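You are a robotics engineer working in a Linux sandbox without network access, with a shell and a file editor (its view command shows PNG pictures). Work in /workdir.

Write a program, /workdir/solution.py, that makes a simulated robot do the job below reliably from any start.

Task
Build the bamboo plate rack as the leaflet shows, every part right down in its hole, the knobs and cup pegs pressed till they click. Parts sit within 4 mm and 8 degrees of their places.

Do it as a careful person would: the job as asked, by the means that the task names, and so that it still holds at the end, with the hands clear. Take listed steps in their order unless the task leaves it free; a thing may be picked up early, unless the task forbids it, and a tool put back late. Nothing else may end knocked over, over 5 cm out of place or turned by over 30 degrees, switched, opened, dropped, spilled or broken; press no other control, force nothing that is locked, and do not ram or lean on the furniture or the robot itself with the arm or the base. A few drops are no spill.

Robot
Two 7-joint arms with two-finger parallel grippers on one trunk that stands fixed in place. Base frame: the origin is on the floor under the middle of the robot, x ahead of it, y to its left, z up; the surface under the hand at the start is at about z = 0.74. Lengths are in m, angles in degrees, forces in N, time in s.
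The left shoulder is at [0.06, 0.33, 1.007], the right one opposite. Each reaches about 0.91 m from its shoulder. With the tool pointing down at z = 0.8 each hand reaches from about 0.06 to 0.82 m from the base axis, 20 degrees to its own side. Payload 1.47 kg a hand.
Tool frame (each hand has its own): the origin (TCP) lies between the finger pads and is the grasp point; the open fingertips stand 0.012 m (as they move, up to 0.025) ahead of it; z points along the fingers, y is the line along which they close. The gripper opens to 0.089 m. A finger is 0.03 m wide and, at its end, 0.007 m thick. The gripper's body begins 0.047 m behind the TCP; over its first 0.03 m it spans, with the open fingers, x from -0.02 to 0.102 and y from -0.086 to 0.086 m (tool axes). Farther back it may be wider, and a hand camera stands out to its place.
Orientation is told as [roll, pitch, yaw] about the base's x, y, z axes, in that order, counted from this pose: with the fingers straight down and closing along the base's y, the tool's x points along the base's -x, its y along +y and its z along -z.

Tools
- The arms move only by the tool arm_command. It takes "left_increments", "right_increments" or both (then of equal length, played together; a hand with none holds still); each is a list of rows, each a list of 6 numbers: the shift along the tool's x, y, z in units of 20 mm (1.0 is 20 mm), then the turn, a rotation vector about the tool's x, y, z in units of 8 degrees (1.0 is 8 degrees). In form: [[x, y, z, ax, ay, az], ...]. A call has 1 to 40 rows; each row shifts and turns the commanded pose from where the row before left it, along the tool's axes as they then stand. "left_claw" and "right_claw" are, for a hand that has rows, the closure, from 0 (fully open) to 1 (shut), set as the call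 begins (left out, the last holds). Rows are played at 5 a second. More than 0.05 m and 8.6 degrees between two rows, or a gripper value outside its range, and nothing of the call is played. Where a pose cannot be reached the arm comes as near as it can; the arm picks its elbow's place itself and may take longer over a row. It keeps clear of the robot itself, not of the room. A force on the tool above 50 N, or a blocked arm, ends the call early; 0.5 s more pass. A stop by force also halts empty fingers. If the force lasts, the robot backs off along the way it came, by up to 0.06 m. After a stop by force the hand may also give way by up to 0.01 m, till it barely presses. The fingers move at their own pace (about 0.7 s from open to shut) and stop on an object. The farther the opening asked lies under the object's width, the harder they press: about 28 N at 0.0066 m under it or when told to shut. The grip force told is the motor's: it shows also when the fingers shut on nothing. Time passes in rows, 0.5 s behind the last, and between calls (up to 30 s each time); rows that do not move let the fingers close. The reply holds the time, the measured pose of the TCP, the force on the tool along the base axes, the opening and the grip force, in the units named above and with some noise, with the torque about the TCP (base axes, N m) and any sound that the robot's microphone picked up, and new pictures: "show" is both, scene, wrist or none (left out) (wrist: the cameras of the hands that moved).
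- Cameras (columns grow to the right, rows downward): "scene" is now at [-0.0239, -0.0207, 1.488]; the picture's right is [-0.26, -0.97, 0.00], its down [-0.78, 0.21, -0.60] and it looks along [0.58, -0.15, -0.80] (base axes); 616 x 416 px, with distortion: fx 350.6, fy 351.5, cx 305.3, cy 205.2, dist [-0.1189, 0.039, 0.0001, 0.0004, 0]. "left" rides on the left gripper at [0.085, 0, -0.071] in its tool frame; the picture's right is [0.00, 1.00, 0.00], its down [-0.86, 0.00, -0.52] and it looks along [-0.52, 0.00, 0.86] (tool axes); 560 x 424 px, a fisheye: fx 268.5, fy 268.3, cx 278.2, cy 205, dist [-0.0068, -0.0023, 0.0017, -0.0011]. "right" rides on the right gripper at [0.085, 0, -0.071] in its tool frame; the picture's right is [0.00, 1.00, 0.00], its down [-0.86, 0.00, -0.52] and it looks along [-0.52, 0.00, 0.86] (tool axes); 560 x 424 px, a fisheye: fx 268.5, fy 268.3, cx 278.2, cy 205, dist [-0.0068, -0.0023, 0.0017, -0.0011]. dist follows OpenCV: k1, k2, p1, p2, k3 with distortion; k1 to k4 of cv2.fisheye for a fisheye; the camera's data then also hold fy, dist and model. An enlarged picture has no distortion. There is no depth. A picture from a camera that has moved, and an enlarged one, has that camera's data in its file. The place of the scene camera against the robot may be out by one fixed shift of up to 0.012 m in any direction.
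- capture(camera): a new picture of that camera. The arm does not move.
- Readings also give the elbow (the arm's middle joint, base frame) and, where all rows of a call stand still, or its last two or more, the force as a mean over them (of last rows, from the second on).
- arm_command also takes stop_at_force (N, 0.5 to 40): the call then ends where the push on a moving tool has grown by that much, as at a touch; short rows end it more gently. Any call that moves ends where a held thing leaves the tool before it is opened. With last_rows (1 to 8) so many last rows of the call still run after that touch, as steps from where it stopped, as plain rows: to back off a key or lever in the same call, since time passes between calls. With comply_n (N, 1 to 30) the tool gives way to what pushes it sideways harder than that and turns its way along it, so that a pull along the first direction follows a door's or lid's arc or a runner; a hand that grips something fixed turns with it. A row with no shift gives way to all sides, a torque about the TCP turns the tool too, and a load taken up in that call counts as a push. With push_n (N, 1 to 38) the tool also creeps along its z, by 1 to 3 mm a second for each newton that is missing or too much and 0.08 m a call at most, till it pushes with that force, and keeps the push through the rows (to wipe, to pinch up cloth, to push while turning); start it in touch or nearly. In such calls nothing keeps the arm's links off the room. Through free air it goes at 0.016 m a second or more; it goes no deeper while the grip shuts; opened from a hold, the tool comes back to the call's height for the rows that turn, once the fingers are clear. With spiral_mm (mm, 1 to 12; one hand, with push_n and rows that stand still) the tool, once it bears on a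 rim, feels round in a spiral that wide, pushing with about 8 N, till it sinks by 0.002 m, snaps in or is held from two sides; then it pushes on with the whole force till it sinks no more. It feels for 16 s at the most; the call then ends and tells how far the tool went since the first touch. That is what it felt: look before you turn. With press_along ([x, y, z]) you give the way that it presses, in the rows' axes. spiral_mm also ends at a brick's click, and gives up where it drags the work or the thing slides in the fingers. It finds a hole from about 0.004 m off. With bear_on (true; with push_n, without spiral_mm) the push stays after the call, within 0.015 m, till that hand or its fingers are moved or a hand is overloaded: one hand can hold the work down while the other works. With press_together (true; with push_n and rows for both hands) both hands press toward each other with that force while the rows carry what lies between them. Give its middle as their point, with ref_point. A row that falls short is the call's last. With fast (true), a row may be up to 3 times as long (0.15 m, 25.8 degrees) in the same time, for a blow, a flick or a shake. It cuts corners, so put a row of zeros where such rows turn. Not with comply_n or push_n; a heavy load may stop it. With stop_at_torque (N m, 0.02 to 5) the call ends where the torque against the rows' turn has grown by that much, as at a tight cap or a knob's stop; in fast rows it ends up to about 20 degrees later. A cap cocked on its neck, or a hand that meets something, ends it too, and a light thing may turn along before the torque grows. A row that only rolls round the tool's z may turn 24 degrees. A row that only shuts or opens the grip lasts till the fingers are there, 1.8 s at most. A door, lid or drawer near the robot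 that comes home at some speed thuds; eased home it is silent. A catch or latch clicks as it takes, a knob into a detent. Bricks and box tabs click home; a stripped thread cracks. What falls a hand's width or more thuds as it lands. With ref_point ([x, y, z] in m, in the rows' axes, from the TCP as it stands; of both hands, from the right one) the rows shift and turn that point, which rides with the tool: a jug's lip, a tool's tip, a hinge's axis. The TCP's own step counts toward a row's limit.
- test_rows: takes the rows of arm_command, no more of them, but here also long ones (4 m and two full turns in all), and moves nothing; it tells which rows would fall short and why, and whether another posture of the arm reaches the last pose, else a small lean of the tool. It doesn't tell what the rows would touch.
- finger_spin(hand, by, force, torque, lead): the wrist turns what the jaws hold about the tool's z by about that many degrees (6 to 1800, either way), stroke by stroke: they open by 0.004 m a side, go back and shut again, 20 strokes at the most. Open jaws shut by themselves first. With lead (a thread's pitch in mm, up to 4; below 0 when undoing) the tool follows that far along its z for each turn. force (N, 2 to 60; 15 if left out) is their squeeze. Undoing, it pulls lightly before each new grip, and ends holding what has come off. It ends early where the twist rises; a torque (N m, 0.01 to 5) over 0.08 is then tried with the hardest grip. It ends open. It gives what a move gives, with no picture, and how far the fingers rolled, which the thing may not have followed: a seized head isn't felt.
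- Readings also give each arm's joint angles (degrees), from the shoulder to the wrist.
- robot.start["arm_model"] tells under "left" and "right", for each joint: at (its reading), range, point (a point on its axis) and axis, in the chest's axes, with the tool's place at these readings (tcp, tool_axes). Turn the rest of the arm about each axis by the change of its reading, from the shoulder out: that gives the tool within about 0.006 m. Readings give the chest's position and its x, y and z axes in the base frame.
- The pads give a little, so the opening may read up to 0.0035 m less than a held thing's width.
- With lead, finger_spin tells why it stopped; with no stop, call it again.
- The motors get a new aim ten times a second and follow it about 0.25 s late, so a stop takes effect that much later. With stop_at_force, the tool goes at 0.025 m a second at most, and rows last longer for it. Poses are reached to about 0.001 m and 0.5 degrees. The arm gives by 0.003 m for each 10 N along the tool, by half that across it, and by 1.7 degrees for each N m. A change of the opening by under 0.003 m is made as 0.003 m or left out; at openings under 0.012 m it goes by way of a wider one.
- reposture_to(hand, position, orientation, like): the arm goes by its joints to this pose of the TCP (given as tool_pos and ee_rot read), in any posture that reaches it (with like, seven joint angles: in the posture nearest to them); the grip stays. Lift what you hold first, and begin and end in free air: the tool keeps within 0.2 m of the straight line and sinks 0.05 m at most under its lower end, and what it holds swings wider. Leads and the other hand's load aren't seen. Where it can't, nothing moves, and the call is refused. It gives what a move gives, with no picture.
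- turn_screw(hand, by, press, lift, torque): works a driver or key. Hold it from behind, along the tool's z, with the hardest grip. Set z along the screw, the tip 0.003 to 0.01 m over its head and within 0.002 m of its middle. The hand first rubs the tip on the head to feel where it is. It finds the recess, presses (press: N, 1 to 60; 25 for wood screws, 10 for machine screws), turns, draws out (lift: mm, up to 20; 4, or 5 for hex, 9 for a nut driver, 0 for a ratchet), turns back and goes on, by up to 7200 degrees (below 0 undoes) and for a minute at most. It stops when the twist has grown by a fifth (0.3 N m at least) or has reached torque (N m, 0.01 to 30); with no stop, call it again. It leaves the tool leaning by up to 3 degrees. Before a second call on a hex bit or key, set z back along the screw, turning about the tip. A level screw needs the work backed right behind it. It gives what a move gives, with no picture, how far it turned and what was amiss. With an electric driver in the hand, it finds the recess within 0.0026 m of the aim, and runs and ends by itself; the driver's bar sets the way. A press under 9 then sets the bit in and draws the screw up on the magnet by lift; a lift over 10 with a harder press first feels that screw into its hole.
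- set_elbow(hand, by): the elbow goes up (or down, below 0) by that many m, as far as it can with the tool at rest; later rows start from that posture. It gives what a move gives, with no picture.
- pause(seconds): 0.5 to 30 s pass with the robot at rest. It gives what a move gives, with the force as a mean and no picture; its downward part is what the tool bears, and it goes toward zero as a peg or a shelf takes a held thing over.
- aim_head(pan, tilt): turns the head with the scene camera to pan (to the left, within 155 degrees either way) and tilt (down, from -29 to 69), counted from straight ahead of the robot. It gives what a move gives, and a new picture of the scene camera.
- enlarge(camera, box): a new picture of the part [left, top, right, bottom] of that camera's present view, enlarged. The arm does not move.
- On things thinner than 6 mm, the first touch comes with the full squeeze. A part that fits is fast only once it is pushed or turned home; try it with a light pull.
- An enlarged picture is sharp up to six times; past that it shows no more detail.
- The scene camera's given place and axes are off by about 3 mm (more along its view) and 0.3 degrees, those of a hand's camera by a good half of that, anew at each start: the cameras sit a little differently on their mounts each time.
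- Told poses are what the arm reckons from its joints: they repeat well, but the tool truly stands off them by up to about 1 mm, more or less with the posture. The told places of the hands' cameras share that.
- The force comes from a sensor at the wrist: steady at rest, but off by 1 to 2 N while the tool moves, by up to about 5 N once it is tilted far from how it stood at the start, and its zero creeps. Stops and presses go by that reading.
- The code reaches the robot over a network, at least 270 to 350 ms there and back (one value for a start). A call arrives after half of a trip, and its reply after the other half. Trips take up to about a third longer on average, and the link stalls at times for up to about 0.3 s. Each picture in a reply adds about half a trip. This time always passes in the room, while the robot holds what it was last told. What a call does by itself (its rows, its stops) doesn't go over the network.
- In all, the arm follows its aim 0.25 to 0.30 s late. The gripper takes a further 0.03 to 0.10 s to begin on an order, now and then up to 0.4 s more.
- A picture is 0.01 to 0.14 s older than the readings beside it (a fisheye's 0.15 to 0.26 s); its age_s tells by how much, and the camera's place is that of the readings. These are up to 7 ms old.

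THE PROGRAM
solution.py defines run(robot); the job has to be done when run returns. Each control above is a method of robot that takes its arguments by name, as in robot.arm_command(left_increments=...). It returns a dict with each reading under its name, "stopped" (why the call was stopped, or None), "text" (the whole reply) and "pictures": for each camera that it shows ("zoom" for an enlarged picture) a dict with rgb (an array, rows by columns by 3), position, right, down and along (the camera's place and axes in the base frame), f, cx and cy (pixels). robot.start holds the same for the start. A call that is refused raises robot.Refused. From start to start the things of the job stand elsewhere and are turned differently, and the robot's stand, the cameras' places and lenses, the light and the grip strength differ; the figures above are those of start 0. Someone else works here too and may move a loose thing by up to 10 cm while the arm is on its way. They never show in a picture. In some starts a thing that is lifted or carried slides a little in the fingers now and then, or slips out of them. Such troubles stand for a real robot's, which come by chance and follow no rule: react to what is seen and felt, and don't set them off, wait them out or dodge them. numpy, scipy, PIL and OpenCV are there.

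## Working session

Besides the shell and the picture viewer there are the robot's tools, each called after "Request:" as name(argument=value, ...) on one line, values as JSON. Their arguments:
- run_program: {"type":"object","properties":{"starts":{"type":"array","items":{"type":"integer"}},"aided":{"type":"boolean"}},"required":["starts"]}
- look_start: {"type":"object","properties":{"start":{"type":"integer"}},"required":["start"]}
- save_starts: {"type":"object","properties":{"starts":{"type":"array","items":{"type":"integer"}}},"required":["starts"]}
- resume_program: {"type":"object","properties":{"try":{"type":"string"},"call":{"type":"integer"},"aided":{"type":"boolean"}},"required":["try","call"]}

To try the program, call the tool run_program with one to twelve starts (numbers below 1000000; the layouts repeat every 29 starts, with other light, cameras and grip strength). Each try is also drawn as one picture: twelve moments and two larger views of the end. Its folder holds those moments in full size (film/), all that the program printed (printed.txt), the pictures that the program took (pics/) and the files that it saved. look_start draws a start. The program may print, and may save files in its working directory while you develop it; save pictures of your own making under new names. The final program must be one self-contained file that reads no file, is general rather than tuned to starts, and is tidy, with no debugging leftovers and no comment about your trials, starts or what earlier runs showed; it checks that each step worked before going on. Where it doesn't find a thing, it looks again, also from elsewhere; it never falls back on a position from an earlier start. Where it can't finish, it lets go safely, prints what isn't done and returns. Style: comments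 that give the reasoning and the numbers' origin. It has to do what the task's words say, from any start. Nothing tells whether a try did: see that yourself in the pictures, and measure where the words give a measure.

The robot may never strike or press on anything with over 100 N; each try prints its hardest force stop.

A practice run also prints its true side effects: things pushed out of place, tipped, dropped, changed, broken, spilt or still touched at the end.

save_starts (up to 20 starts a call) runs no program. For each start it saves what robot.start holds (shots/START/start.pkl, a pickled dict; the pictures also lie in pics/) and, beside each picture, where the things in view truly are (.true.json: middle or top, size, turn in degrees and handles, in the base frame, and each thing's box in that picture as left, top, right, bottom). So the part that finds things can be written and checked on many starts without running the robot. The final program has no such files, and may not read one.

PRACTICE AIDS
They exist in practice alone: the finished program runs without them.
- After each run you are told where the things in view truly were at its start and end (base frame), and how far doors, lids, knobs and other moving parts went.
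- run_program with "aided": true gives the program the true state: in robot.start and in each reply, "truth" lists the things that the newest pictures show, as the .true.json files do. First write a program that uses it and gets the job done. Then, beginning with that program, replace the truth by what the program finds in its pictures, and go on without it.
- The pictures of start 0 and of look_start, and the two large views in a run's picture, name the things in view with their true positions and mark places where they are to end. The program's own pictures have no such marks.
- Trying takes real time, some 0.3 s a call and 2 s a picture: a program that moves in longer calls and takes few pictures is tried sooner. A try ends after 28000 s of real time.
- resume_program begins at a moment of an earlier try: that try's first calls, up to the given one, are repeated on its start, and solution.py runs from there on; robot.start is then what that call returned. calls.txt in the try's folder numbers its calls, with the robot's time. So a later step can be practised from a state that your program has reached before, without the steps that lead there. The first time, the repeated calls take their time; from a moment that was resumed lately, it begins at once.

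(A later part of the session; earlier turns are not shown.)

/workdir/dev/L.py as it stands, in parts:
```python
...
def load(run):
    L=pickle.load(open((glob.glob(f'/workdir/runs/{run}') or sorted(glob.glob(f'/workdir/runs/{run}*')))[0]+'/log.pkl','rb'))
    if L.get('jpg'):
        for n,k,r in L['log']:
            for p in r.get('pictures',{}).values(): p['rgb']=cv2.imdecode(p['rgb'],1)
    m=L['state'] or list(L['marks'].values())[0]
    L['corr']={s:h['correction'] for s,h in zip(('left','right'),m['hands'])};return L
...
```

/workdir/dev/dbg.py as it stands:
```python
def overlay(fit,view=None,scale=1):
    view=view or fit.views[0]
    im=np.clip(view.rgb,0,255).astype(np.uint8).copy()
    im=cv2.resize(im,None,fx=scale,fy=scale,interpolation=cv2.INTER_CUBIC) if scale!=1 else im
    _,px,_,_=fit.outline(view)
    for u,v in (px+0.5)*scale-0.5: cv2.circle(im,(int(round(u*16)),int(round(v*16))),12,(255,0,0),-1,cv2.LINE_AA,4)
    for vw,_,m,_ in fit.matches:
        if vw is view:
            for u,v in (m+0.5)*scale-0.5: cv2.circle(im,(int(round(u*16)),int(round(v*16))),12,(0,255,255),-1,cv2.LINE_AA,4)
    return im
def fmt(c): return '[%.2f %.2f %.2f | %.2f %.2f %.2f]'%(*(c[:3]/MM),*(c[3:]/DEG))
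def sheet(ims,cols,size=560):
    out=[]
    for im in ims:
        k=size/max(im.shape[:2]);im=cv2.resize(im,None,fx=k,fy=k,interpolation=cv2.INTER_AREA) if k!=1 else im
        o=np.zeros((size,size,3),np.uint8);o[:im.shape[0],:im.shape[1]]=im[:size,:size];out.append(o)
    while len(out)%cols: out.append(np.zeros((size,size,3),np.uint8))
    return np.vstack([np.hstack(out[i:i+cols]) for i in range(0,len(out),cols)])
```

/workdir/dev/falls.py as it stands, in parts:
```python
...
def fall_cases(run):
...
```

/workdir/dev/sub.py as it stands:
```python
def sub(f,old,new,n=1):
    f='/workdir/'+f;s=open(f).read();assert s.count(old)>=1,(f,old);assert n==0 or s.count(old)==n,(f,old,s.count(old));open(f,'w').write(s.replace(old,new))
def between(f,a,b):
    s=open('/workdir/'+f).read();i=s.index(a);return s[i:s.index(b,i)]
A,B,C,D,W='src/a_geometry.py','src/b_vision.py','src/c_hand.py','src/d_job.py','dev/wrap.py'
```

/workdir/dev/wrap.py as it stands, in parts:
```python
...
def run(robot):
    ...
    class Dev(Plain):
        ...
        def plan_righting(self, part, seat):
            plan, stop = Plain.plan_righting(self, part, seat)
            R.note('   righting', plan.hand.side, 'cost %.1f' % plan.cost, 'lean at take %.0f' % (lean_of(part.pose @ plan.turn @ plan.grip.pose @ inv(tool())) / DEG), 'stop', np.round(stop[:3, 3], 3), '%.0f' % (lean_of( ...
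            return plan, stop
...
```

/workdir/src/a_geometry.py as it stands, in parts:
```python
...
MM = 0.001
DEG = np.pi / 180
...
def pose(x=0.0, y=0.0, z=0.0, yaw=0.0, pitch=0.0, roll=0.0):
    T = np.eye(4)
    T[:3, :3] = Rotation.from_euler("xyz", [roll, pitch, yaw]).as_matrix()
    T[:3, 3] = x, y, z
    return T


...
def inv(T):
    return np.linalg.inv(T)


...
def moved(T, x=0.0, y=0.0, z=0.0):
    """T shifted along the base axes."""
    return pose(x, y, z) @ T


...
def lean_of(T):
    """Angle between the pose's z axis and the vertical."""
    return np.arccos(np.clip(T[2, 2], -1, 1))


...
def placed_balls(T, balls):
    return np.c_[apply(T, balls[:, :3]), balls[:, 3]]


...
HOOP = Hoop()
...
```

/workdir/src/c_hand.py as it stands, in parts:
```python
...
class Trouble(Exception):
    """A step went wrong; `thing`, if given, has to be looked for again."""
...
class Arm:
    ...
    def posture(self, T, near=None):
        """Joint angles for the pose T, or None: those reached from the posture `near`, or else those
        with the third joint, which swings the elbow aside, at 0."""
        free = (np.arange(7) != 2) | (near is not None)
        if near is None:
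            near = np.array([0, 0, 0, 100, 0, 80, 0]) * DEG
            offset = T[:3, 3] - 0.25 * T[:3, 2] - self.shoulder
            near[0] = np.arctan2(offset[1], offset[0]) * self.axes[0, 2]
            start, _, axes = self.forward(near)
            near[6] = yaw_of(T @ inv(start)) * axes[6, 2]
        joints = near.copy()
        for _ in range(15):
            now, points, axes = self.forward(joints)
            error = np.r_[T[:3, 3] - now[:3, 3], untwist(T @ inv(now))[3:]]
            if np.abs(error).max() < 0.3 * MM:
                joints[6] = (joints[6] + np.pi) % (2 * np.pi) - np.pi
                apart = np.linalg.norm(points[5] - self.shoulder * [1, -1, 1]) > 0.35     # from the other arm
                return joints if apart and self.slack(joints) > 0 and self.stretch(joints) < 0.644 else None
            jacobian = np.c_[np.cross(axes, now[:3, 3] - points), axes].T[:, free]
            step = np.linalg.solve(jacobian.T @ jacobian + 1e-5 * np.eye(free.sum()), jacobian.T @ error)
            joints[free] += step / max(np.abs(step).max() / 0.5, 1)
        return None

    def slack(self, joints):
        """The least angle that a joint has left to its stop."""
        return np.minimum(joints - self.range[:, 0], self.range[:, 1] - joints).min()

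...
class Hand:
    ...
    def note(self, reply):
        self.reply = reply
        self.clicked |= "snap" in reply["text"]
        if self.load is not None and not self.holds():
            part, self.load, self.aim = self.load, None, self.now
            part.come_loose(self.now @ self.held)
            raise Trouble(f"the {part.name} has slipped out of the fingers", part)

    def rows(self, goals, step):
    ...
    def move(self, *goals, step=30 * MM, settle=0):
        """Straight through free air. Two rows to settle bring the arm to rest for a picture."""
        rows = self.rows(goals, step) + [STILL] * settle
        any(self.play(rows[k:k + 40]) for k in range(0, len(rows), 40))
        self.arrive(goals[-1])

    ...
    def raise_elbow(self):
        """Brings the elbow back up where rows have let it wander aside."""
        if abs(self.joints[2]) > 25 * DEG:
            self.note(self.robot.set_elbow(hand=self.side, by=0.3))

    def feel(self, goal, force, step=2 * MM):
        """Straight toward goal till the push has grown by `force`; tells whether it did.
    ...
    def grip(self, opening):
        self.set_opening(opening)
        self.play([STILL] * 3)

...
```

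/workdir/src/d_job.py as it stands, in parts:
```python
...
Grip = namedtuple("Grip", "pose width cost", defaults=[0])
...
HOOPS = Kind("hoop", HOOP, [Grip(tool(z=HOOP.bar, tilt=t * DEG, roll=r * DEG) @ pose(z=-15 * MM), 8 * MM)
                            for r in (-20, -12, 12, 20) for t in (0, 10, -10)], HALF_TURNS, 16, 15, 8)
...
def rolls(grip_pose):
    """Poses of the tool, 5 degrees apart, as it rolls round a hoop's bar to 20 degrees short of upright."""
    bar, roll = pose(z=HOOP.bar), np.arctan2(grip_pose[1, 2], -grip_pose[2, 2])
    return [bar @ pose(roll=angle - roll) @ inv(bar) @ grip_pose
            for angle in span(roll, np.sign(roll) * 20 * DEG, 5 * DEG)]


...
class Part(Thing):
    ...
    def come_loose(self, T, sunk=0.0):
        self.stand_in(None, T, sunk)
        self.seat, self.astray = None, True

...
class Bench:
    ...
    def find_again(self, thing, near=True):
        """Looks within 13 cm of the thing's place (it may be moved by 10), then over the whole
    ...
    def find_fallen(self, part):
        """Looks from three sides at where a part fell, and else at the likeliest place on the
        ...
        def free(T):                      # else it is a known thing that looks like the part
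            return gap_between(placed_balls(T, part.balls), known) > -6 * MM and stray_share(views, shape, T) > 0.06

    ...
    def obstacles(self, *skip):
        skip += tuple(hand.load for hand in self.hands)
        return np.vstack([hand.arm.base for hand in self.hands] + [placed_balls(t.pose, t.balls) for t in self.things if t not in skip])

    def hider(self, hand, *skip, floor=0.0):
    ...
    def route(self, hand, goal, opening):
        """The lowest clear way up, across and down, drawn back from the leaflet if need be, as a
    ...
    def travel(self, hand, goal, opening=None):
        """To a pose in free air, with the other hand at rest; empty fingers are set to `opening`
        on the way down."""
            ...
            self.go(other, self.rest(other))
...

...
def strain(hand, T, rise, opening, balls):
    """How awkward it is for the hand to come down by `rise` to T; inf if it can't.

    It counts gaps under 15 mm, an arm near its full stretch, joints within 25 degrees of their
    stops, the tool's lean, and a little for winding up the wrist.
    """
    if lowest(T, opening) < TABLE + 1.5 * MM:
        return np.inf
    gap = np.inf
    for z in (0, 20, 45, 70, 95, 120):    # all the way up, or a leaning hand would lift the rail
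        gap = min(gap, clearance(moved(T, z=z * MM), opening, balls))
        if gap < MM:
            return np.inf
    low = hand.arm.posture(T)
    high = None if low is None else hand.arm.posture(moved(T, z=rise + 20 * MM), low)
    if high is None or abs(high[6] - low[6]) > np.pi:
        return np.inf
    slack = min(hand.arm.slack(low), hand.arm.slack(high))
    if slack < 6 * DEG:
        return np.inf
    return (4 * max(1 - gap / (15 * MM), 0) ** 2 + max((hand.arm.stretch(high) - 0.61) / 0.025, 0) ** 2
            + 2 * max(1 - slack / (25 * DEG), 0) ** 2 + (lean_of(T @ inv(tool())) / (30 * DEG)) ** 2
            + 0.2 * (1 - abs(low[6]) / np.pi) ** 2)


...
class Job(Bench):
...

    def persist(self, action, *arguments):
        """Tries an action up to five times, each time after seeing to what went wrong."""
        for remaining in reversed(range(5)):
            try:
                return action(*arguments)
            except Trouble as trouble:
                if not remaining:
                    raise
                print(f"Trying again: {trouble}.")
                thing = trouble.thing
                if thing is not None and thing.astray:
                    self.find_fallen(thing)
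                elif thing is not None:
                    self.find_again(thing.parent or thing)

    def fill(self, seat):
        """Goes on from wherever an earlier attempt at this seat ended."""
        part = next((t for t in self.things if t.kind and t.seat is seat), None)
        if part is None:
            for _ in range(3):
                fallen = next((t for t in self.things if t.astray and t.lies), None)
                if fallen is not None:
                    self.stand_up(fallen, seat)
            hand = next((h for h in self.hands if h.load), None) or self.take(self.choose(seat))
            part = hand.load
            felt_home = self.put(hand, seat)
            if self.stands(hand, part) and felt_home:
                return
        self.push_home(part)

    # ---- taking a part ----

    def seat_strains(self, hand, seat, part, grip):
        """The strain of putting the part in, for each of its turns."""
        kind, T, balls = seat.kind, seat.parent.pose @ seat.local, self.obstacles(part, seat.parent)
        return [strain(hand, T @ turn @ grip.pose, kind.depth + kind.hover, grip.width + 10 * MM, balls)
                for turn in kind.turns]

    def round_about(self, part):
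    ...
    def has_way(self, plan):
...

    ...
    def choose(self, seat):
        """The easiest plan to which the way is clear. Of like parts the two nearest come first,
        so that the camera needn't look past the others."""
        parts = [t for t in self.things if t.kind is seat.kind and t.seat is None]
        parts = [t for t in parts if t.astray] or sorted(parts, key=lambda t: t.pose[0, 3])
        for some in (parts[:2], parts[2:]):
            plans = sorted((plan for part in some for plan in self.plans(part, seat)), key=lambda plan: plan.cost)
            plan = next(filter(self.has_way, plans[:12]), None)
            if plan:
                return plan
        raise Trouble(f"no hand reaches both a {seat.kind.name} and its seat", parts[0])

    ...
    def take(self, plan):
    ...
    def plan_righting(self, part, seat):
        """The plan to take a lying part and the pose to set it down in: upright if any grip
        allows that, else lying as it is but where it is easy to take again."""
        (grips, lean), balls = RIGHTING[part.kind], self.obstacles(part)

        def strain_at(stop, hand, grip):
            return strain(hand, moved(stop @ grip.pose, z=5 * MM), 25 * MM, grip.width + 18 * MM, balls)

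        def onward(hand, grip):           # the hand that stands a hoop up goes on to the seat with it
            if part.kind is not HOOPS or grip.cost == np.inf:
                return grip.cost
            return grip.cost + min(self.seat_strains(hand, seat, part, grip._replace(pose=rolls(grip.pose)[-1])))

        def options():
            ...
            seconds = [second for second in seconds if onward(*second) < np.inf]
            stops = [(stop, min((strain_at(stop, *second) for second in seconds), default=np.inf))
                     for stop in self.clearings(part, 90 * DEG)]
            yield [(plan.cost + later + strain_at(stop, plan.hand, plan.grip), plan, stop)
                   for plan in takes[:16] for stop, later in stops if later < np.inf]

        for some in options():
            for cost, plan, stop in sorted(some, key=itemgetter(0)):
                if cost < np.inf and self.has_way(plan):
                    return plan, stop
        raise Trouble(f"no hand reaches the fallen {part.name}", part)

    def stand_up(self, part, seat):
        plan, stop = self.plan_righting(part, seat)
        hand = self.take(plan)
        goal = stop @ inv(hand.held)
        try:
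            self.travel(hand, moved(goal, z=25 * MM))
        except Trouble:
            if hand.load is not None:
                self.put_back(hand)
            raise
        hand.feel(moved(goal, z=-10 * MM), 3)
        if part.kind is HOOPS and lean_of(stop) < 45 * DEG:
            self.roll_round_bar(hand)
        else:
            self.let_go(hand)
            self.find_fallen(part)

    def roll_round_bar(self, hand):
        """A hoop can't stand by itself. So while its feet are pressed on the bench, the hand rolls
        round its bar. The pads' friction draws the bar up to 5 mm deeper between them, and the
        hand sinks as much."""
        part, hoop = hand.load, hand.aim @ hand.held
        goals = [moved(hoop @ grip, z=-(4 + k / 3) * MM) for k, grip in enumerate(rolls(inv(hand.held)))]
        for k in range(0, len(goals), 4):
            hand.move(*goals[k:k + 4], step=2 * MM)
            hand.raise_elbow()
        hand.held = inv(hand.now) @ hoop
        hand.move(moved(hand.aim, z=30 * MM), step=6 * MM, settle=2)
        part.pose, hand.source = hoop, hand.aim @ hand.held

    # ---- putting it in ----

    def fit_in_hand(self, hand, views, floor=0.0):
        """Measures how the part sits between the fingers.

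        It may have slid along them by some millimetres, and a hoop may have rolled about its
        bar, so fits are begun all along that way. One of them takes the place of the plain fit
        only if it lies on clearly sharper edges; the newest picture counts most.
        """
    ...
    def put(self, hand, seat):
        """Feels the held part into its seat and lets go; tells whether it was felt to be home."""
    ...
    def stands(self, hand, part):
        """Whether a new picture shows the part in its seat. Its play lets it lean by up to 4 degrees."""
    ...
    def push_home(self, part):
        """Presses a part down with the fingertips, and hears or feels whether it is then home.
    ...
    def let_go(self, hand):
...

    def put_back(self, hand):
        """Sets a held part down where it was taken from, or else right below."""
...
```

```bash
cd /workdir; sed -n 403,426p runs/032_start15/trace.txt | sed -E "s/'(t_claw|eft_claw|ght_claw)': /c/; s/\{|\}|'//g; s/, /,/g" | cut -c1-330; echo; grep -n "TROUBLE\|righting\|==== step 1[345]" runs/032_start11/trace.txt | tail -12 | cut -c1-200
```

```text
   fallen 14 [0.3946,0.1006,0.7595] lean 90 c[74,76,79] s0.90
   truth [(plate hoop,[0.395,0.102,0.76],90)]
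   righting left cost 2.1 lean at take 46 stop [ 0.349 -0.157  0.74 ] 0
324 t=698.6 l n=0 [0.3956,0.1585,0.8277] [-40.1,-24.3,-7.7] F [-0.1,0.0,0.9] w 0.0888 0.0  J [16.3,-6.5,-3.2,157.9,89.5,37.4,96.8] 
325 t=700.7 l n=3 [0.3957,0.158,0.8281] [-40.0,-24.4,-7.9] F [-0.3,0.2,0.9] w 0.0256 0.1 c0.71 J [16.4,-6.6,-3.1,157.9,89.4,37.3,96.8] 
326 t=701.8 l n=1 [0.396,0.1578,0.8205] [-40.1,-24.4,-7.8] F [-0.2,0.0,0.2] w 0.0256 0.1 c0.71 J [16.4,-4.8,-3.1,157.5,91.2,37.4,94.5] 
327 t=707.5 l n=24 [0.3963,0.1588,0.7746] [-40.0,-24.4,-7.9] F [0.1,0.4,1.5] w 0.0256 0.1 at_force: 3,c0.71 J [15.9,6.0,-3.3,154.7,100.9,39.0,81.8] stopped in row 24 (left hand): 
328 t=709.4 l n=3 [0.3963,0.1588,0.7745] [-40.0,-24.4,-7.9] F [0.3,-0.2,0.5] w 0.0079 27.5 c1.0 J [15.9,6.0,-3.3,154.7,100.9,39.0,81.8] 
329 t=710.9 l n=3 [0.3959,0.1587,0.7893] [-40.0,-24.4,-7.9] F [0.2,-0.1,-0.1] w 0.0079 27.9 c1.0 J [16.0,2.5,-3.1,155.7,98.0,38.4,85.7] 
330 t=713.3 l n=4 [0.3966,0.1586,0.9062] [-40.0,-24.4,-7.9] F [-0.2,0.3,0.1] w 0.0079 27.5 c1.0 J [13.7,-22.5,-1.7,159.2,70.2,40.4,119.8] 
      miss [-0.69 1.04 0.07 | 0.12 -0.17 -0.14]
331 t=717.4 l n=0 [0.3574,0.0831,0.8865] [-13.9,9.1,114.1] F [-0.2,0.5,-0.1] w 0.0079 27.6  J [41.5,-17.3,1.1,153.5,-17.4,31.2,-8.2] 
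332 t=722.8 l n=0 [0.3354,-0.1472,0.9071] [49.8,0.1,-125.9] F [-0.7,-0.2,-0.2] w 0.0079 27.9  J [57.9,6.2,3.3,130.9,-101.6,19.7,-151.1] 
333 t=724.6 l n=4 [0.3352,-0.147,0.8679] [49.8,0.1,-125.9] F [-1.0,-0.4,0.0] w 0.0079 27.8 c1.0 J [57.8,11.5,4.0,129.9,-111.7,21.6,-140.1] 
334 t=729.1 l n=18 [0.3348,-0.147,0.8388] [49.9,0.0,-125.9] F [-0.4,-0.5,0.8] w 0.0079 27.5 at_force: 3,c1.0 J [57.6,15.6,5.0,129.2,-118.1,23.8,-133.0] stopped in row 18 (left hand): 
335 t=730.9 l n=5 [0.3392,-0.1493,0.8406] [35.5,0.1,-126.1] F [0.4,1.6,5.0] w 0.0079 27.7 c1.0 J [51.4,16.2,6.9,127.2,-78.4,14.5,-175.0] 
      miss [0.58 2.01 -2.08 | -0.50 0.08 0.06]
336 t=732.0 l n=3 [0.3394,-0.1493,0.8406] [35.0,-0.1,-126.0] F [0.2,0.4,3.8] w 0.0076 27.6 c1.0 J [41.9,16.9,17.0,126.9,-79.5,16.8,-175.3] left hand out of reach,approached as far as the arm can: row 1 (row 1: joint 7 at its end (1 is at the shoulder); short by 0.002 m and 5.0 degrees)
!!!! TROUBLE the left arm cant reach its goal
337 capture camera: scene 
   righting left cost 2.1 lean at take 46 stop [ 0.349 -0.157  0.74 ] 0
338 t=736.8 l n=2 [0.3367,-0.1495,0.8595] [35.4,-0.1,-125.9] F [-0.7,0.0,-0.2] w 0.0076 27.8 c1.0 J [-4.6,33.6,71.2,127.1,-92.4,40.8,-175.6] left hand out of reach,approached as far as the arm can: row 2 (row 2: joint 7 at its end (1 is at the shoulder); short by 0.024 m and 1.0 degrees)
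!!!! TROUBLE the left arm cant reach its goal
339 capture camera: scene 

885:==== step 14 hoop call 707
899:!!!! TROUBLE the hoop has slipped out of the fingers
912:   righting left cost 3.1 lean at take 15 stop [ 0.39  -0.004  0.744] 90
919:!!!! TROUBLE the fingers were stopped short of the hoop
934:   righting left cost 3.1 lean at take 25 stop [ 0.378 -0.004  0.744] 90
941:!!!! TROUBLE the fingers were stopped short of the hoop
955:   righting left cost 7.8 lean at take 25 stop [ 0.378 -0.004  0.744] 90
963:!!!! TROUBLE the fingers missed the hoop
977:   righting left cost 6.0 lean at take 25 stop [ 0.377 -0.011  0.744] 90
1006:   righting right cost -0.0 lean at take 0 stop [ 0.364 -0.207  0.739] 0
1026:!!!! TROUBLE the right hand has no clear way
1032:==== step 15 hoop call 827
```

```bash
cd /workdir; cat dev/off.py dev/plan.py dev/falls.py dev/smoke.py; python3 -c "
import pickle,numpy as np
s=pickle.load(open('shots/0/start.pkl','rb'));print(np.array(s['arm_model']['left']['range']));print(np.array(s['arm_model']['right']['range']))"
```

```text
# offline job at a mark of a run
exec(open('/workdir/dev/L.py').read())
DROPS={};UNTIL=99;BASE=0;STATE='';exec(open('/workdir/dev/wrap.py').read())
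class Rb: pass
def offline(run,step):
    L=pickle.load(open(sorted(glob.glob(f'/workdir/runs/{run}*'))[0]+'/log.pkl','rb'));m=L['marks'][step]
    r=Rb();r.start=dict(L['start']);r.start['pictures']={h:dict(d['lens'],rgb=np.zeros((2,2,3))) for h,d in zip(('left','right'),m['hands'])}
    j=Job(r);j.SEATS=j.seats();restore(j,m)
    for h in j.hands:
        rs=[x[2] for x in L['log'][:max(m['call']-L['base'],0)] if h.side+'_tool_pos' in x[2]]
        if rs: h.reply=rs[-1]
    return j
# plan.py RUN [indices]: plan_righting offline at the recorded finds
import sys;argv=sys.argv[1:];sys.argv=sys.argv[:1]
exec(open('/workdir/dev/falls.py').read())
for run in argv[0].split(','):
  for i,(L,f,j,part,views,truth) in enumerate(fall_cases(run)):
    if len(argv)>1 and str(i) not in argv[1:]: continue
    part.come_loose(f['pose']);t0=time.time()
    if not part.lies or (i and np.linalg.norm(f['pose']-L['falls'][i-1]['pose'])<0.1): continue
    if not hasattr(j,'ground'): j.ground=offline(run,0).ground
    tk=list(j.takes(part,RIGHTING[part.kind][0]))
    print(run,i,part.name,np.round(apply(inv(j.frame.pose)@part.pose,[0,0,part.kind.shape.height/2]),3),'lean %.0f'%(lean_of(part.pose)/DEG),len(tk),None if (w:=j.way_out(part)) is None else np.round(w/MM),end=' ')
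    try:
        plan,stop=j.plan_righting(part,next(s for s in j.SEATS[::-1] if s.kind is part.kind))
        print(plan.hand.side,'cost %.1f/%.1f open %.0f'%(plan.cost,plan.grip.cost,plan.opening/MM),'hand lean %.0f -> %.0f'%(lean_of(part.pose@plan.turn@plan.grip.pose@inv(tool()))/DEG,lean_of(stop@plan.grip.pose@inv(tool()))/DEG),np.round(stop[:3,3],3),'%.0f'%(lean_of(stop)/DEG),end=' ')
    except Trouble as e: print(e,end=' ')
    print('%.0fs'%(time.time()-t0))
# falls.py RUN [indices]: fit_fallen again, offline, against the truth
exec(open('/workdir/dev/off.py').read())
def fall_cases(run):
    L=load(run)
    for f in L['falls']:
        r=Rb();r.start=dict(L['start']);m=f['state']
        r.start['pictures']={h:dict(d['lens'],rgb=np.zeros((2,2,3))) for h,d in zip(('left','right'),m['hands'])}
        j=Job(r);j.SEATS=j.seats();restore(j,m);part=j.things[f['part']];views=[]
        calls=[c for c in range(L['base']+1,f['call']+1) if rep(L,c)[0]=='enlarge'][-3:]
        for c in calls:
            side=rep(L,c)[1]['camera'];h=j.left if side=='left' else j.right;h.reply=rep(L,c-1)[2]
            v=View(list(rep(L,c)[2]['pictures'].values())[0],h.correction);v.hidden=j.hider(h,part);views.append(v)
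        truth={}
        for c in calls:
            for t in rep(L,c)[2].get('truth') or []: truth[tuple(t['centre'])]=t
        yield L,f,j,part,views,list(truth.values())
if __name__=='__main__' and len(sys.argv)>1:
    rows=[]
    for run in sys.argv[1].split(','):
      for i,(L,f,j,part,views,truth) in enumerate(fall_cases(run)):
        if len(sys.argv)>2 and str(i) not in sys.argv[2:]: continue
        t0=time.time();best=j.fit_fallen(part,views,f['region']);mid=apply(best.pose,[0,0,part.kind.shape.height/2])
        near=min(truth,key=lambda t:np.linalg.norm(t['centre']-mid),default=dict(name='',centre=[0,0,0],tilt=0))
        print(run,i,f['call'],part.name,np.round(mid,3),'lean %.0f'%(lean_of(best.pose)/DEG),'z',np.round(best.pose[:3,2],2),'c',[int(100*best.contrast(v)) for v in views],'s %.2f stray %.2f'%(best.support,stray_share(views,part.kind.shape,best.pose)),'|',near['name'],near['centre'],near['tilt'],'%.0fs'%(time.time()-t0))
        ims=[]
        for v in views:
            u,w=np.clip(v.project(mid),0,559).astype(int);h=280 if part.kind is RAILS else 120
            ims.append(cv2.resize(np.pad(overlay(best,v),((h,h),(h,h),(0,0)))[w:w+2*h,u:u+2*h],(260,260)))
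        rows.append(np.hstack(ims))
    if len(rows)%2 and len(rows)>1: rows.append(rows[0]*0)
    save(np.vstack([np.hstack(rows[k:k+2]) for k in range(0,len(rows),2)]))
# replays the replies of an earlier try to solution.py, as far as its calls agree
import pickle,cv2,os,runpy,sys,glob
L=pickle.load(open(sorted(glob.glob('/workdir/runs/'+(sys.argv[1] if len(sys.argv)>1 else '020_start5')+'*'))[0]+'/log.pkl','rb'))
class End(BaseException): pass
class Robot:
    start=L['start'];n=0
    class Refused(Exception): pass
    def __getattr__(s,name):
        def call(**k):
            if s.n>=min(len(L['log']),int(sys.argv[2]) if len(sys.argv)>2 else 60) or L['log'][s.n][0]!=name: print('replay ends at',s.n,name);raise End
            r=L['log'][s.n][2];s.n+=1
            for p in r.get('pictures',{}).values(): p['rgb']=cv2.imdecode(p['rgb'],1)
            return r
        return call
os.makedirs('/tmp/smoke',exist_ok=True);os.chdir('/tmp/smoke')
try: runpy.run_path('/workdir/solution.py')['run'](Robot())
except End: pass
[[-175.  175.]
 [-116.  118.]
 [-175.  175.]
 [  -3.  181.]
 [-175.  175.]
 [ -95.  178.]
 [-175.  175.]]
[[-175.  175.]
 [-116.  118.]
 [-175.  175.]
 [  -3.  181.]
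 [-175.  175.]
 [ -95.  178.]
 [-175.  175.]]
```

```bash
cd /workdir; sed -n 1004,1034p runs/032_start11/trace.txt | sed -E "s/'(t_claw|eft_claw|ght_claw)': /c/; s/\{|\}|'//g; s/, /,/g" | cut -c1-230; cat dev/L.py | head -30
```

```text
   fallen 0 [0.3769,-0.0558,0.7441] lean 90 c[82,82,82] s0.95
   truth [(plate hoop,[0.375,-0.057,0.744],90)]
   righting right cost -0.0 lean at take 0 stop [ 0.364 -0.207  0.739] 0
808 t=1910.8 r n=0 [0.3754,-0.098,0.7965] [-0.4,0.0,-2.7] F [0.5,-0.7,-1.0] w 0.0888 0.1  J [39.6,3.9,-3.1,144.8,-0.2,31.6,-140.6] 
809 t=1912.9 r n=3 [0.3754,-0.098,0.7967] [-0.4,0.0,-2.8] F [0.5,-0.7,-1.0] w 0.0257 0.0 c0.71 J [39.6,3.8,-3.1,144.8,-0.2,31.6,-140.5] 
810 t=1914.0 r n=1 [0.3745,-0.0978,0.7888] [-0.4,0.0,-2.8] F [0.3,-0.9,-0.5] w 0.0257 0.1 c0.71 J [39.6,5.1,-3.0,145.0,-0.1,30.2,-140.5] 
811 t=1917.7 r n=13 [0.3752,-0.0979,0.7658] [-0.4,0.0,-2.8] F [0.8,-0.5,-0.8] w 0.0257 0.1 at_force: 3,c0.71 J [39.2,9.1,-2.6,145.2,0.2,25.9,-140.8] stopped in row 13 (right hand): 
812 t=1919.4 r n=3 [0.3752,-0.0978,0.7659] [-0.3,0.0,-2.8] F [0.9,-0.5,-0.7] w 0.0079 22.0 c1.0 J [39.2,9.1,-2.6,145.2,0.4,25.9,-140.9] 
813 t=1920.8 r n=3 [0.3747,-0.0982,0.7805] [-0.4,0.0,-2.8] F [0.7,-1.0,-1.0] w 0.0079 22.1 c1.0 J [39.1,6.5,-2.6,145.2,-0.1,28.6,-140.6] 
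814 t=1923.3 r n=4 [0.374,-0.0982,0.9007] [-0.4,-0.1,-2.8] F [0.3,-0.7,-0.7] w 0.0079 22.1 c1.0 J [38.5,-10.0,-1.9,139.2,-0.9,51.0,-140.0] 
815 t=1925.8 r n=0 [0.3667,-0.1856,0.9008] [-90.1,-0.2,-3.7] F [-0.8,3.5,1.3] w 0.0079 21.1  J [52.0,39.2,1.3,104.5,-39.4,120.2,-111.2] 
816 t=1927.5 r n=4 [0.3663,-0.1862,0.8532] [-90.0,-0.1,-3.8] F [-0.7,3.5,1.3] w 0.0079 22.4 c1.0 J [51.4,45.5,1.5,102.6,-38.4,116.7,-108.2] 
817 t=1931.4 r n=18 [0.3666,-0.1858,0.8281] [-90.1,-0.1,-3.8] F [-0.4,2.9,2.5] w 0.0079 21.8 at_force: 3,c1.0 J [51.2,49.2,1.6,100.9,-38.1,115.1,-106.9] stopped in row 16 (right hand): 
818 t=1933.3 r n=5 [0.3677,-0.1873,0.8329] [-75.9,0.5,-3.9] F [1.0,1.7,15.2] w 0.0083 22.4 c1.0 J [46.9,37.7,4.3,109.2,-36.5,104.5,-107.8] 
      miss [-1.77 -4.21 -0.61 | 0.90 0.28 -0.44]
819 t=1935.0 r n=4 [0.3672,-0.1888,0.8389] [-55.7,0.4,-3.5] F [0.3,1.2,15.5] w 0.0083 21.7 c1.0 J [40.3,21.0,6.8,121.9,-33.3,87.4,-111.6] 
      miss [-1.37 -3.27 -3.66 | 0.70 0.03 -0.46]
820 t=1936.8 r n=4 [0.3668,-0.1934,0.8428] [-35.3,0.1,-3.7] F [-0.3,0.4,10.4] w 0.0079 21.9 c1.0 J [33.6,4.9,6.1,135.0,-27.3,68.6,-119.9] 
      miss [-1.27 -1.23 -4.90 | 0.30 0.06 -0.09]
821 t=1938.2 r n=3 [0.3666,-0.1984,0.844] [-20.3,-0.2,-3.6] F [-0.9,0.1,8.3] w 0.0079 22.1 c1.0 J [29.8,-5.4,2.8,144.5,-19.8,54.7,-130.4] 
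      miss [-1.40 0.20 -4.68 | 0.30 -0.24 -0.06]
822 t=1940.5 r n=7 [0.3653,-0.2,0.8697] [-20.3,0.0,-3.5] F [0.1,0.1,-0.8] w 0.0079 22.1 c1.0 J [30.0,-9.0,2.9,143.3,-18.5,59.3,-132.3] 
!!!! TROUBLE the right hand has no clear way
823 capture camera: scene 
824 t=1943.0 r n=3 [0.3653,-0.2001,0.8697] [-20.3,0.0,-3.5] F [0.1,0.1,-0.8] w 0.0079 21.7 c1.0 J [30.0,-9.0,2.9,143.3,-18.5,59.3,-132.3] 
825 t=1946.9 r n=16 [0.3648,-0.201,0.8446] [-19.8,0.0,-3.6] F [0.1,-0.2,0.0] w 0.0079 22.0 at_force: 5,c1.0 J [29.5,-6.2,2.6,145.3,-19.5,54.3,-131.0] stopped in row 15 (right hand): 
826 t=1948.6 r n=3 [0.3648,-0.201,0.8446] [-19.8,0.0,-3.6] F [0.3,-0.3,-0.4] w 0.0175 0.1 c0.8 J [29.5,-6.2,2.6,145.3,-19.5,54.4,-131.0] 
827 t=1951.1 r n=8 [0.3656,-0.1922,0.8976] [-19.8,-0.1,-3.6] F [0.3,-0.6,-1.0] w 0.0175 0.2 c0.8 J [30.5,-11.4,3.4,140.6,-16.7,64.1,-133.6] 
==== step 15 hoop call 827
828 t=1953.7 r n=0 [0.3594,-0.4399,1.0804] [0.2,0.1,-50.2] F [0.8,-0.9,-0.5] w 0.0175 0.1  J [-21.0,-30.9,0.5,126.8,0.5,84.1,-150.4] 
829 t=1955.1 r n=3 [0.3598,-0.4394,1.08] [0.0,0.1,-50.1] F [0.7,-0.7,-0.6] w 0.0175 0.1 c0.8 J [-20.9,-30.8,0.6,126.8,0.4,84.1,-150.3] 
import pickle,json,time,sys,glob
exec(''.join(open(f).read() for f in sorted(glob.glob('/workdir/src/*.py')))+open('/workdir/dev/dbg.py').read())
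def load(run):
    L=pickle.load(open((glob.glob(f'/workdir/runs/{run}') or sorted(glob.glob(f'/workdir/runs/{run}*')))[0]+'/log.pkl','rb'))
    if L.get('jpg'):
        for n,k,r in L['log']:
            for p in r.get('pictures',{}).values(): p['rgb']=cv2.imdecode(p['rgb'],1)
    m=L['state'] or list(L['marks'].values())[0]
    L['corr']={s:h['correction'] for s,h in zip(('left','right'),m['hands'])};return L
def rep(L,call): return L['log'][call-L['base']-1]
def view(L,call):
    n,k,r=rep(L,call);return View(list(r['pictures'].values())[0],L['corr'][k['camera']])
def now(L,call,side):
    r=rep(L,call)[2];a=np.array(r[side+'_ee_rot'])*DEG;return tool(*r[side+'_tool_pos'],a[2],-a[1],a[0])
def save(im,f='a.png'): cv2.imwrite('/workdir/v/'+f,np.ascontiguousarray(np.clip(im,0,255).astype(np.uint8)[...,::-1]))
```

```bash
cd /workdir; cat > /tmp/t1.py <<'E'
import sys;sys.argv=sys.argv[:1]
exec(open('/workdir/dev/falls.py').read())
cases=list(fall_cases('032_start11'))
L,f,j,part,views,truth=cases[-1]
h=j.right;h.reply=rep(L,822)[2];h.aim=h.now;h.load=part;h.held=L['held'][821][1][1];h.width=8*MM
j.left.reply=h.reply
seat=j.SEATS[14]
st=j.seat_strains(h,seat,part,Grip(inv(h.held),h.width));print(st)
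for turn in HOOPS.turns:
    goal=moved(seat.parent.pose@seat.local@turn@inv(h.held),z=HOOPS.depth+HOOPS.hover+25*MM)
    print(np.round(goal[:3,3],3),j.route(h,goal,8*MM) is not None)
    for z in (-0.056,-0.03,0,0.02,0.04,0.08,0.12):
        p=h.arm.posture(moved(goal,z=z));print(z,None if p is None else np.round(p/DEG))
E
python3 /tmp/t1.py
```

```text
[np.float64(1.9369036911406818), inf]
[0.516 0.102 0.921] False
-0.056 [  48.   54.    0.   51.  -13.   91. -126.]
-0.03 [  48.   54.    0.   47.  -13.   95. -127.]
0 [  49.   55.    0.   40.  -13.  100. -128.]
0.02 None
0.04 None
0.08 None
0.12 None
[0.512 0.084 0.921] True
-0.056 [ 39.  25.   0. 105.  25.  38.  25.]
-0.03 [ 39.  23.   0. 104.  23.  41.  26.]
0 [ 38.  21.   0. 102.  21.  45.  28.]
0.02 [ 38.  19.   0. 101.  21.  48.  30.]
0.04 [38. 18.  0. 99. 20. 51. 31.]
0.08 [38. 17.  0. 95. 18. 56. 33.]
0.12 [37. 16.  0. 90. 17. 62. 35.]
```

```bash
cd /workdir; rm -rf src_old6; cp -r src src_old6; cat > /tmp/e.py <<'E'
exec(open('/workdir/dev/sub.py').read())
# slips: let the robot's own stop pass
sub(C,'''            part.come_loose(self.now @ self.held)
''','''            part.come_loose(self.now @ self.held)
            self.grip(self.width)         # or the robot would end the next move for the lost part
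''')
# only a fresh posture may choose the last joint's turn
sub(C,'''                joints[6] = (joints[6] + np.pi) % (2 * np.pi) - np.pi
''','''                if not free.all():        # a new posture may take the last joint either way round
                    joints[6] = (joints[6] + np.pi) % (2 * np.pi) - np.pi
''')
sub(D,'''    if high is None or abs(high[6] - low[6]) > np.pi:
''','''    if high is None:
''')
sub(C,'''    def slack(self, joints):''','''    def follows(self, poses):
        """Whether rows can lead through poses that are 5 degrees apart. Near a straight wrist they
        can't: its joints then whirl round, and into their stops."""
        joints = self.posture(poses[0])
        for T in poses:
            before, joints = joints, self.posture(T, joints)
            if joints is None or self.slack(joints) < 12 * DEG or np.abs(joints - before).max() > 10 * DEG:
                return False
        return True

    def slack(self, joints):''')
sub(D,between(D,'    def persist(','    # ---- taking a part'),'''    def persist(self, action, *arguments):
        """Tries an action up to eight times, each time after looking for what was missed."""
        missed = None
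        for remaining in reversed(range(8)):
            try:
                if missed is not None and missed.astray:
                    self.find_fallen(missed)
                elif missed is not None:
                    self.find_again(missed.parent or missed)
                missed = None
                return action(*arguments)
            except Trouble as trouble:
                if not remaining:
                    raise
                print(f"Trying again: {trouble}.")
                missed = trouble.thing or missed

    def fill(self, seat):
        """Goes on from wherever an earlier attempt at this seat ended."""
        part = next((t for t in self.things if t.kind and t.seat is seat), None)
        if part is None:
            for _ in range(3):
                fallen = [t for t in self.things if t.kind is seat.kind and t.astray and t.lies]
                if not any(self.stand_up(t, seat) for t in fallen):
                    break                 # one that is out of reach may be free once the others are gone
            hand = next((h for h in self.hands if h.load), None) or self.take(self.choose(seat))
            part = hand.load
            felt_home = self.put(hand, seat)
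            if self.stands(hand, part) and felt_home:
                return
        self.push_home(part)

''')
sub(D,'''    def seat_strains(self, hand, seat, part, grip):
        """The strain of putting the part in, for each of its turns."""
        kind, T, balls = seat.kind, seat.parent.pose @ seat.local, self.obstacles(part, seat.parent)
        return [strain(hand, T @ turn @ grip.pose, kind.depth + kind.hover, grip.width + 10 * MM, balls)
''','''    def seat_strains(self, hand, seat, part, grip, higher=0.0):
        """The strain of putting the part in, for each of its turns."""
        kind, T, balls = seat.kind, seat.parent.pose @ seat.local, self.obstacles(part, seat.parent)
        return [strain(hand, T @ turn @ grip.pose, kind.depth + kind.hover + higher, grip.width + 10 * MM, balls)
''')
sub(D,'''        parts = [t for t in parts if t.astray] or sorted(parts, key=lambda t: t.pose[0, 3])
        for some in (parts[:2], parts[2:]):
''','''        others = sorted((t for t in parts if not t.astray), key=lambda t: t.pose[0, 3])
        for some in ([t for t in parts if t.astray and not t.lies], others[:2], others[2:]):
''')
sub(D,'''        so that the camera needn't look past the others."""
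''','''so that the camera needn't look past the others."""
'''.replace('so that','        so that'))
sub(D,'''        """The easiest plan to which the way is clear. Of like parts the two nearest come first,
        so that the camera needn't look past the others."""''','''        """The easiest plan to which the way is clear. Of like parts one that has strayed comes first,
        then the two nearest, so that the camera needn't look past the others."""''')
sub(D,'''        """The plan to take a lying part and the pose to set it down in: upright if any grip
        allows that, else lying as it is but where it is easy to take again."""''','''        """The plan to take a lying part and the pose to set it down in: upright if any grip
        allows that, else lying as it is but where it is easy to take again; or None."""''')
sub(D,'''        def onward(hand, grip):           # the hand that stands a hoop up goes on to the seat with it
            if part.kind is not HOOPS or grip.cost == np.inf:
                return grip.cost
            return grip.cost + min(self.seat_strains(hand, seat, part, grip._replace(pose=rolls(grip.pose)[-1])))
''','''        def onward(hand, grip):           # the hand that stands a hoop up takes it over the others to its seat
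            if part.kind is not HOOPS or grip.cost == np.inf:
                return grip.cost
            rolled = grip._replace(pose=rolls(grip.pose)[-1])
            return grip.cost + min(self.seat_strains(hand, seat, part, rolled, HOOP.height))

        def can_roll(plan, stop):
            rolling = part.kind is HOOPS and lean_of(stop) < 45 * DEG
            return not rolling or plan.hand.arm.follows([stop @ grip for grip in rolls(plan.grip.pose)])
''')
sub(D,'''                if cost < np.inf and self.has_way(plan):
                    return plan, stop
        raise Trouble(f"no hand reaches the fallen {part.name}", part)
''','''                if cost < np.inf and can_roll(plan, stop) and self.has_way(plan):
                    return plan, stop
        return None
''')
sub(D,between(D,'    def stand_up(','    # ---- putting it in'),'''    def stand_up(self, part, seat):
        """Moves a lying part a step nearer to standing; tells whether there was a way to."""
        hand = next((h for h in self.hands if h.load is part), None)
        if hand is not None:              # an earlier attempt broke off on the way
            self.put_back(hand)
        elif righting := self.plan_righting(part, seat):
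            plan, stop = righting
            hand = self.take(plan)
            goal = stop @ inv(hand.held)
            self.travel(hand, moved(goal, z=25 * MM))
            hand.source = moved(stop, z=25 * MM)
            hand.feel(moved(goal, z=-10 * MM), 3)
            if part.kind is HOOPS and lean_of(stop) < 45 * DEG:
                self.roll_round_bar(hand)
                return True
            self.let_go(hand)
        else:
            return False
        self.find_fallen(part)
        return True

    def roll_round_bar(self, hand):
        """A hoop can't stand by itself. So while its feet are pressed on the bench, the hand rolls
        round its bar. The pads' friction draws the bar up to 5 mm deeper between them, and the
        hand sinks as much."""
        part, hoop = hand.load, hand.aim @ hand.held
        goals = [moved(hoop @ grip, z=-(4 + k / 3) * MM) for k, grip in enumerate(rolls(inv(hand.held)))]
        for k in range(0, len(goals), 4):
            hand.move(*goals[k:k + 4], step=2 * MM)
            hand.held = inv(hand.now) @ hoop
            hand.raise_elbow()
        hand.move(moved(hand.aim, z=30 * MM), step=6 * MM, settle=2)
        part.pose = hoop

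''')
sub(D,'''        return np.vstack([hand.arm.base for hand in self.hands] + [placed_balls(t.pose, t.balls) for t in self.things if t not in skip])
''','''        things = [placed_balls(t.pose, t.balls) for t in self.things if t not in skip]
        return np.vstack(things + [hand.arm.base for hand in self.hands])
''')
sub(W,'''            plan, stop = Plain.plan_righting(self, part, seat)
''','''            found = Plain.plan_righting(self, part, seat)
            if not found: return R.note('   righting: none')
            plan, stop = found
''')
sub('dev/plan.py','except Trouble as e:','except (Trouble,TypeError) as e:')
E
python3 /tmp/e.py; awk 'length>120' src/*.py; python3 dev/plan.py 032_start15,032_start11,031_start4,031_start6 2>&1 | cut -c1-200
```

```text
032_start15 1 hoop [-0.122  0.061 -0.016] lean 90 100 [ 0.  0. 15.] left cost 2.2/1.0 open 26 hand lean 46 -> 50 [0.356 0.094 0.74 ] 0 5s
032_start11 2 knob [-0.124 -0.236 -0.024] lean 130 32 [ 0.  0. 15.] right cost -0.0/1.0 open 42 hand lean 20 -> 20 [0.385 0.105 0.752] 90 9s
032_start11 3 knob [-0.159  0.125 -0.023] lean 95 47 [ 0.  0. 15.] left cost -0.4/0.0 open 42 hand lean 5 -> 0 [0.375 0.117 0.752] 90 10s
032_start11 4 knob [-0.158  0.124 -0.024] lean 99 67 [ 0.  0. 15.] left cost -0.3/1.0 open 42 hand lean 9 -> 60 [0.386 0.116 0.742] 30 2s
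032_start11 6 hoop [-0.07   0.139 -0.023] lean 91 27 [ 0.  0. 15.] left cost 4.6/inf open 13 hand lean 10 -> 0 [ 0.391 -0.004  0.744] 90 4s
032_start11 8 hoop [-0.159  0.05  -0.03 ] lean 90 81 [ 0.  0. 15.] right cost -0.0/0.0 open 26 hand lean 0 -> 90 [ 0.368 -0.208  0.74 ] 0 3s
032_start11 9 hoop [-0.118  0.068 -0.01 ] lean 72 133 [ 0.  0. 15.] left cost 1.9/2.0 open 26 hand lean 12 -> 70 [0.381 0.042 0.739] 0 6s
032_start11 10 hoop [-0.178 -0.062 -0.031] lean 91 40 [ 0.  0. 15.] right cost -0.1/0.0 open 26 hand lean 1 -> 90 [ 0.367 -0.208  0.739] 0 2s
032_start11 11 hoop [ 0.003  0.175 -0.013] lean 90 17 [ 0.  0. 15.] left cost 2.1/inf open 26 hand lean 27 -> 0 [ 0.389 -0.014  0.744] 90 2s
032_start11 12 hoop [-0.159  0.05  -0.031] lean 90 66 [ 0.  0. 15.] right cost 1.9/0.0 open 26 hand lean 0 -> 90 [ 0.365 -0.207  0.74 ] 0 3s
032_start11 13 hoop [ 0.064  0.233 -0.022] lean 90 12 [-20.   0.  35.] left cost 3.1/inf open 26 hand lean 15 -> 0 [ 0.39  -0.004  0.744] 90 2s
032_start11 16 hoop [ 0.06   0.236 -0.023] lean 90 21 [-20.   0.  35.] left cost 3.5/inf open 26 hand lean 25 -> 20 [ 0.378 -0.004  0.744] 90 2s
032_start11 17 hoop [-0.157 -0.048 -0.032] lean 90 33 [ 0.  0. 15.] right cost 3.6/2.0 open 13 hand lean 20 -> 70 [ 0.374 -0.058  0.739] 0 1s
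031_start4 0 knob [ 0.096 -0.185 -0.024] lean 128 0 [ 0.  0. 15.] cannot unpack non-iterable NoneType object 4s
031_start4 1 knob [-0.035 -0.115 -0.003] lean 90 0 [ 0.  0. 15.] cannot unpack non-iterable NoneType object 5s
031_start4 2 knob [-0.203  0.291 -0.044] lean 93 0 [ 0.  0. 15.] cannot unpack non-iterable NoneType object 5s
031_start4 3 knob [-0.036 -0.116 -0.002] lean 90 0 [ 0.  0. 15.] cannot unpack non-iterable NoneType object 6s
031_start4 4 cup peg [ 0.043 -0.051 -0.019] lean 89 0 [-20.   0.  35.] cannot unpack non-iterable NoneType object 10s
031_start4 8 hoop [-0.115 -0.023 -0.011] lean 112 73 [-20.   0.  35.] right cost 0.8/1.0 open 26 hand lean 25 -> 90 [ 0.379 -0.222  0.74 ] 0 5s
031_start4 10 hoop [-0.143 -0.153 -0.032] lean 90 19 [ 0.  0. 15.] right cost 0.2/0.0 open 26 hand lean 0 -> 90 [ 0.379 -0.222  0.74 ] 0 2s
031_start4 11 hoop [-0.016  0.235 -0.011] lean 90 97 [ 0.  0. 15.] left cost 6.7/1.0 open 13 hand lean 20 -> 70 [ 0.37  -0.148  0.739] 0 9s
031_start4 12 pot [-0.086 -0.244  0.016] lean 99 91 [ 0.  0. 15.] right cost 0.6/0.0 open 68 hand lean 29 -> 70 [ 0.397 -0.371  0.74 ] 0 5s
031_start4 13 pot [-0.092 -0.243 -0.002] lean 123 45 [ 0.  0. 15.] right cost -0.2/1.0 open 68 hand lean 13 -> 20 [ 0.38  -0.41   0.766] 90 8s
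031_start4 14 pot [-0.087 -0.247  0.011] lean 115 78 [ 0.  0. 15.] right cost -0.2/0.0 open 68 hand lean 15 -> 20 [ 0.423 -0.338  0.766] 90 9s
031_start4 15 pot [-0.087 -0.244  0.008] lean 97 88 [ 0.  0. 15.] right cost 0.4/0.0 open 68 hand lean 27 -> 70 [ 0.397 -0.371  0.74 ] 0 5s
031_start6 1 knob [-0.075 -0.154  0.005] lean 92 38 [ 0.  0. 15.] right cost 1.3/1.0 open 42 hand lean 2 -> 60 [0.395 0.108 0.742] 30 3s
031_start6 3 cup peg [-0.023 -0.2   -0.028] lean 90 0 [ 0.  0. 15.] cannot unpack non-iterable NoneType object 8s
031_start6 7 hoop [-0.156  0.122 -0.031] lean 90 60 [ 0.  0. 15.] right cost 0.4/0.0 open 26 hand lean 0 -> 90 [ 0.377 -0.242  0.74 ] 0 5s
031_start6 9 hoop [ 0.001  0.183 -0.013] lean 65 36 [ 0.  0. 15.] right cost 3.4/2.0 open 26 hand lean 5 -> 70 [ 0.365 -0.165  0.74 ] 0 3s
```

```bash
cd /workdir; cat > /tmp/e.py <<'E'
exec(open('/workdir/dev/sub.py').read())
sub(D,between(D,'''            for _ in range(3):
                fallen = [''','            hand = next((h for h in self.hands if h.load), None) or'),'''            # A fallen part comes first. If it is out of reach, it may be free once its likes are gone.
            for _ in range(3):
                fallen = [t for t in self.things if t.kind is seat.kind and t.astray and t.lies]
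                ready = any(h.load and not h.load.lies for h in self.hands)
                if ready or not any(self.stand_up(t, seat) for t in fallen):
                    break
''')
E
python3 /tmp/e.py; tail -1 runs/032_start18/solution.py 2>/dev/null | cut -c1-200; ls runs/032_start18 | grep -v jpg; DROPS="some_drops((1,9,10,12,14),(0,9,11,13,15))" python3 build.py; python3 dev/smoke.py
```

```text
DROPS=some_drops((1,9,10,12,14),(0,9,11,13,15))
calls.txt
film
film.png
log.pkl
pics
printed.txt
solution.py
trace.txt
replay ends at 40 arm_command
 t=80
```

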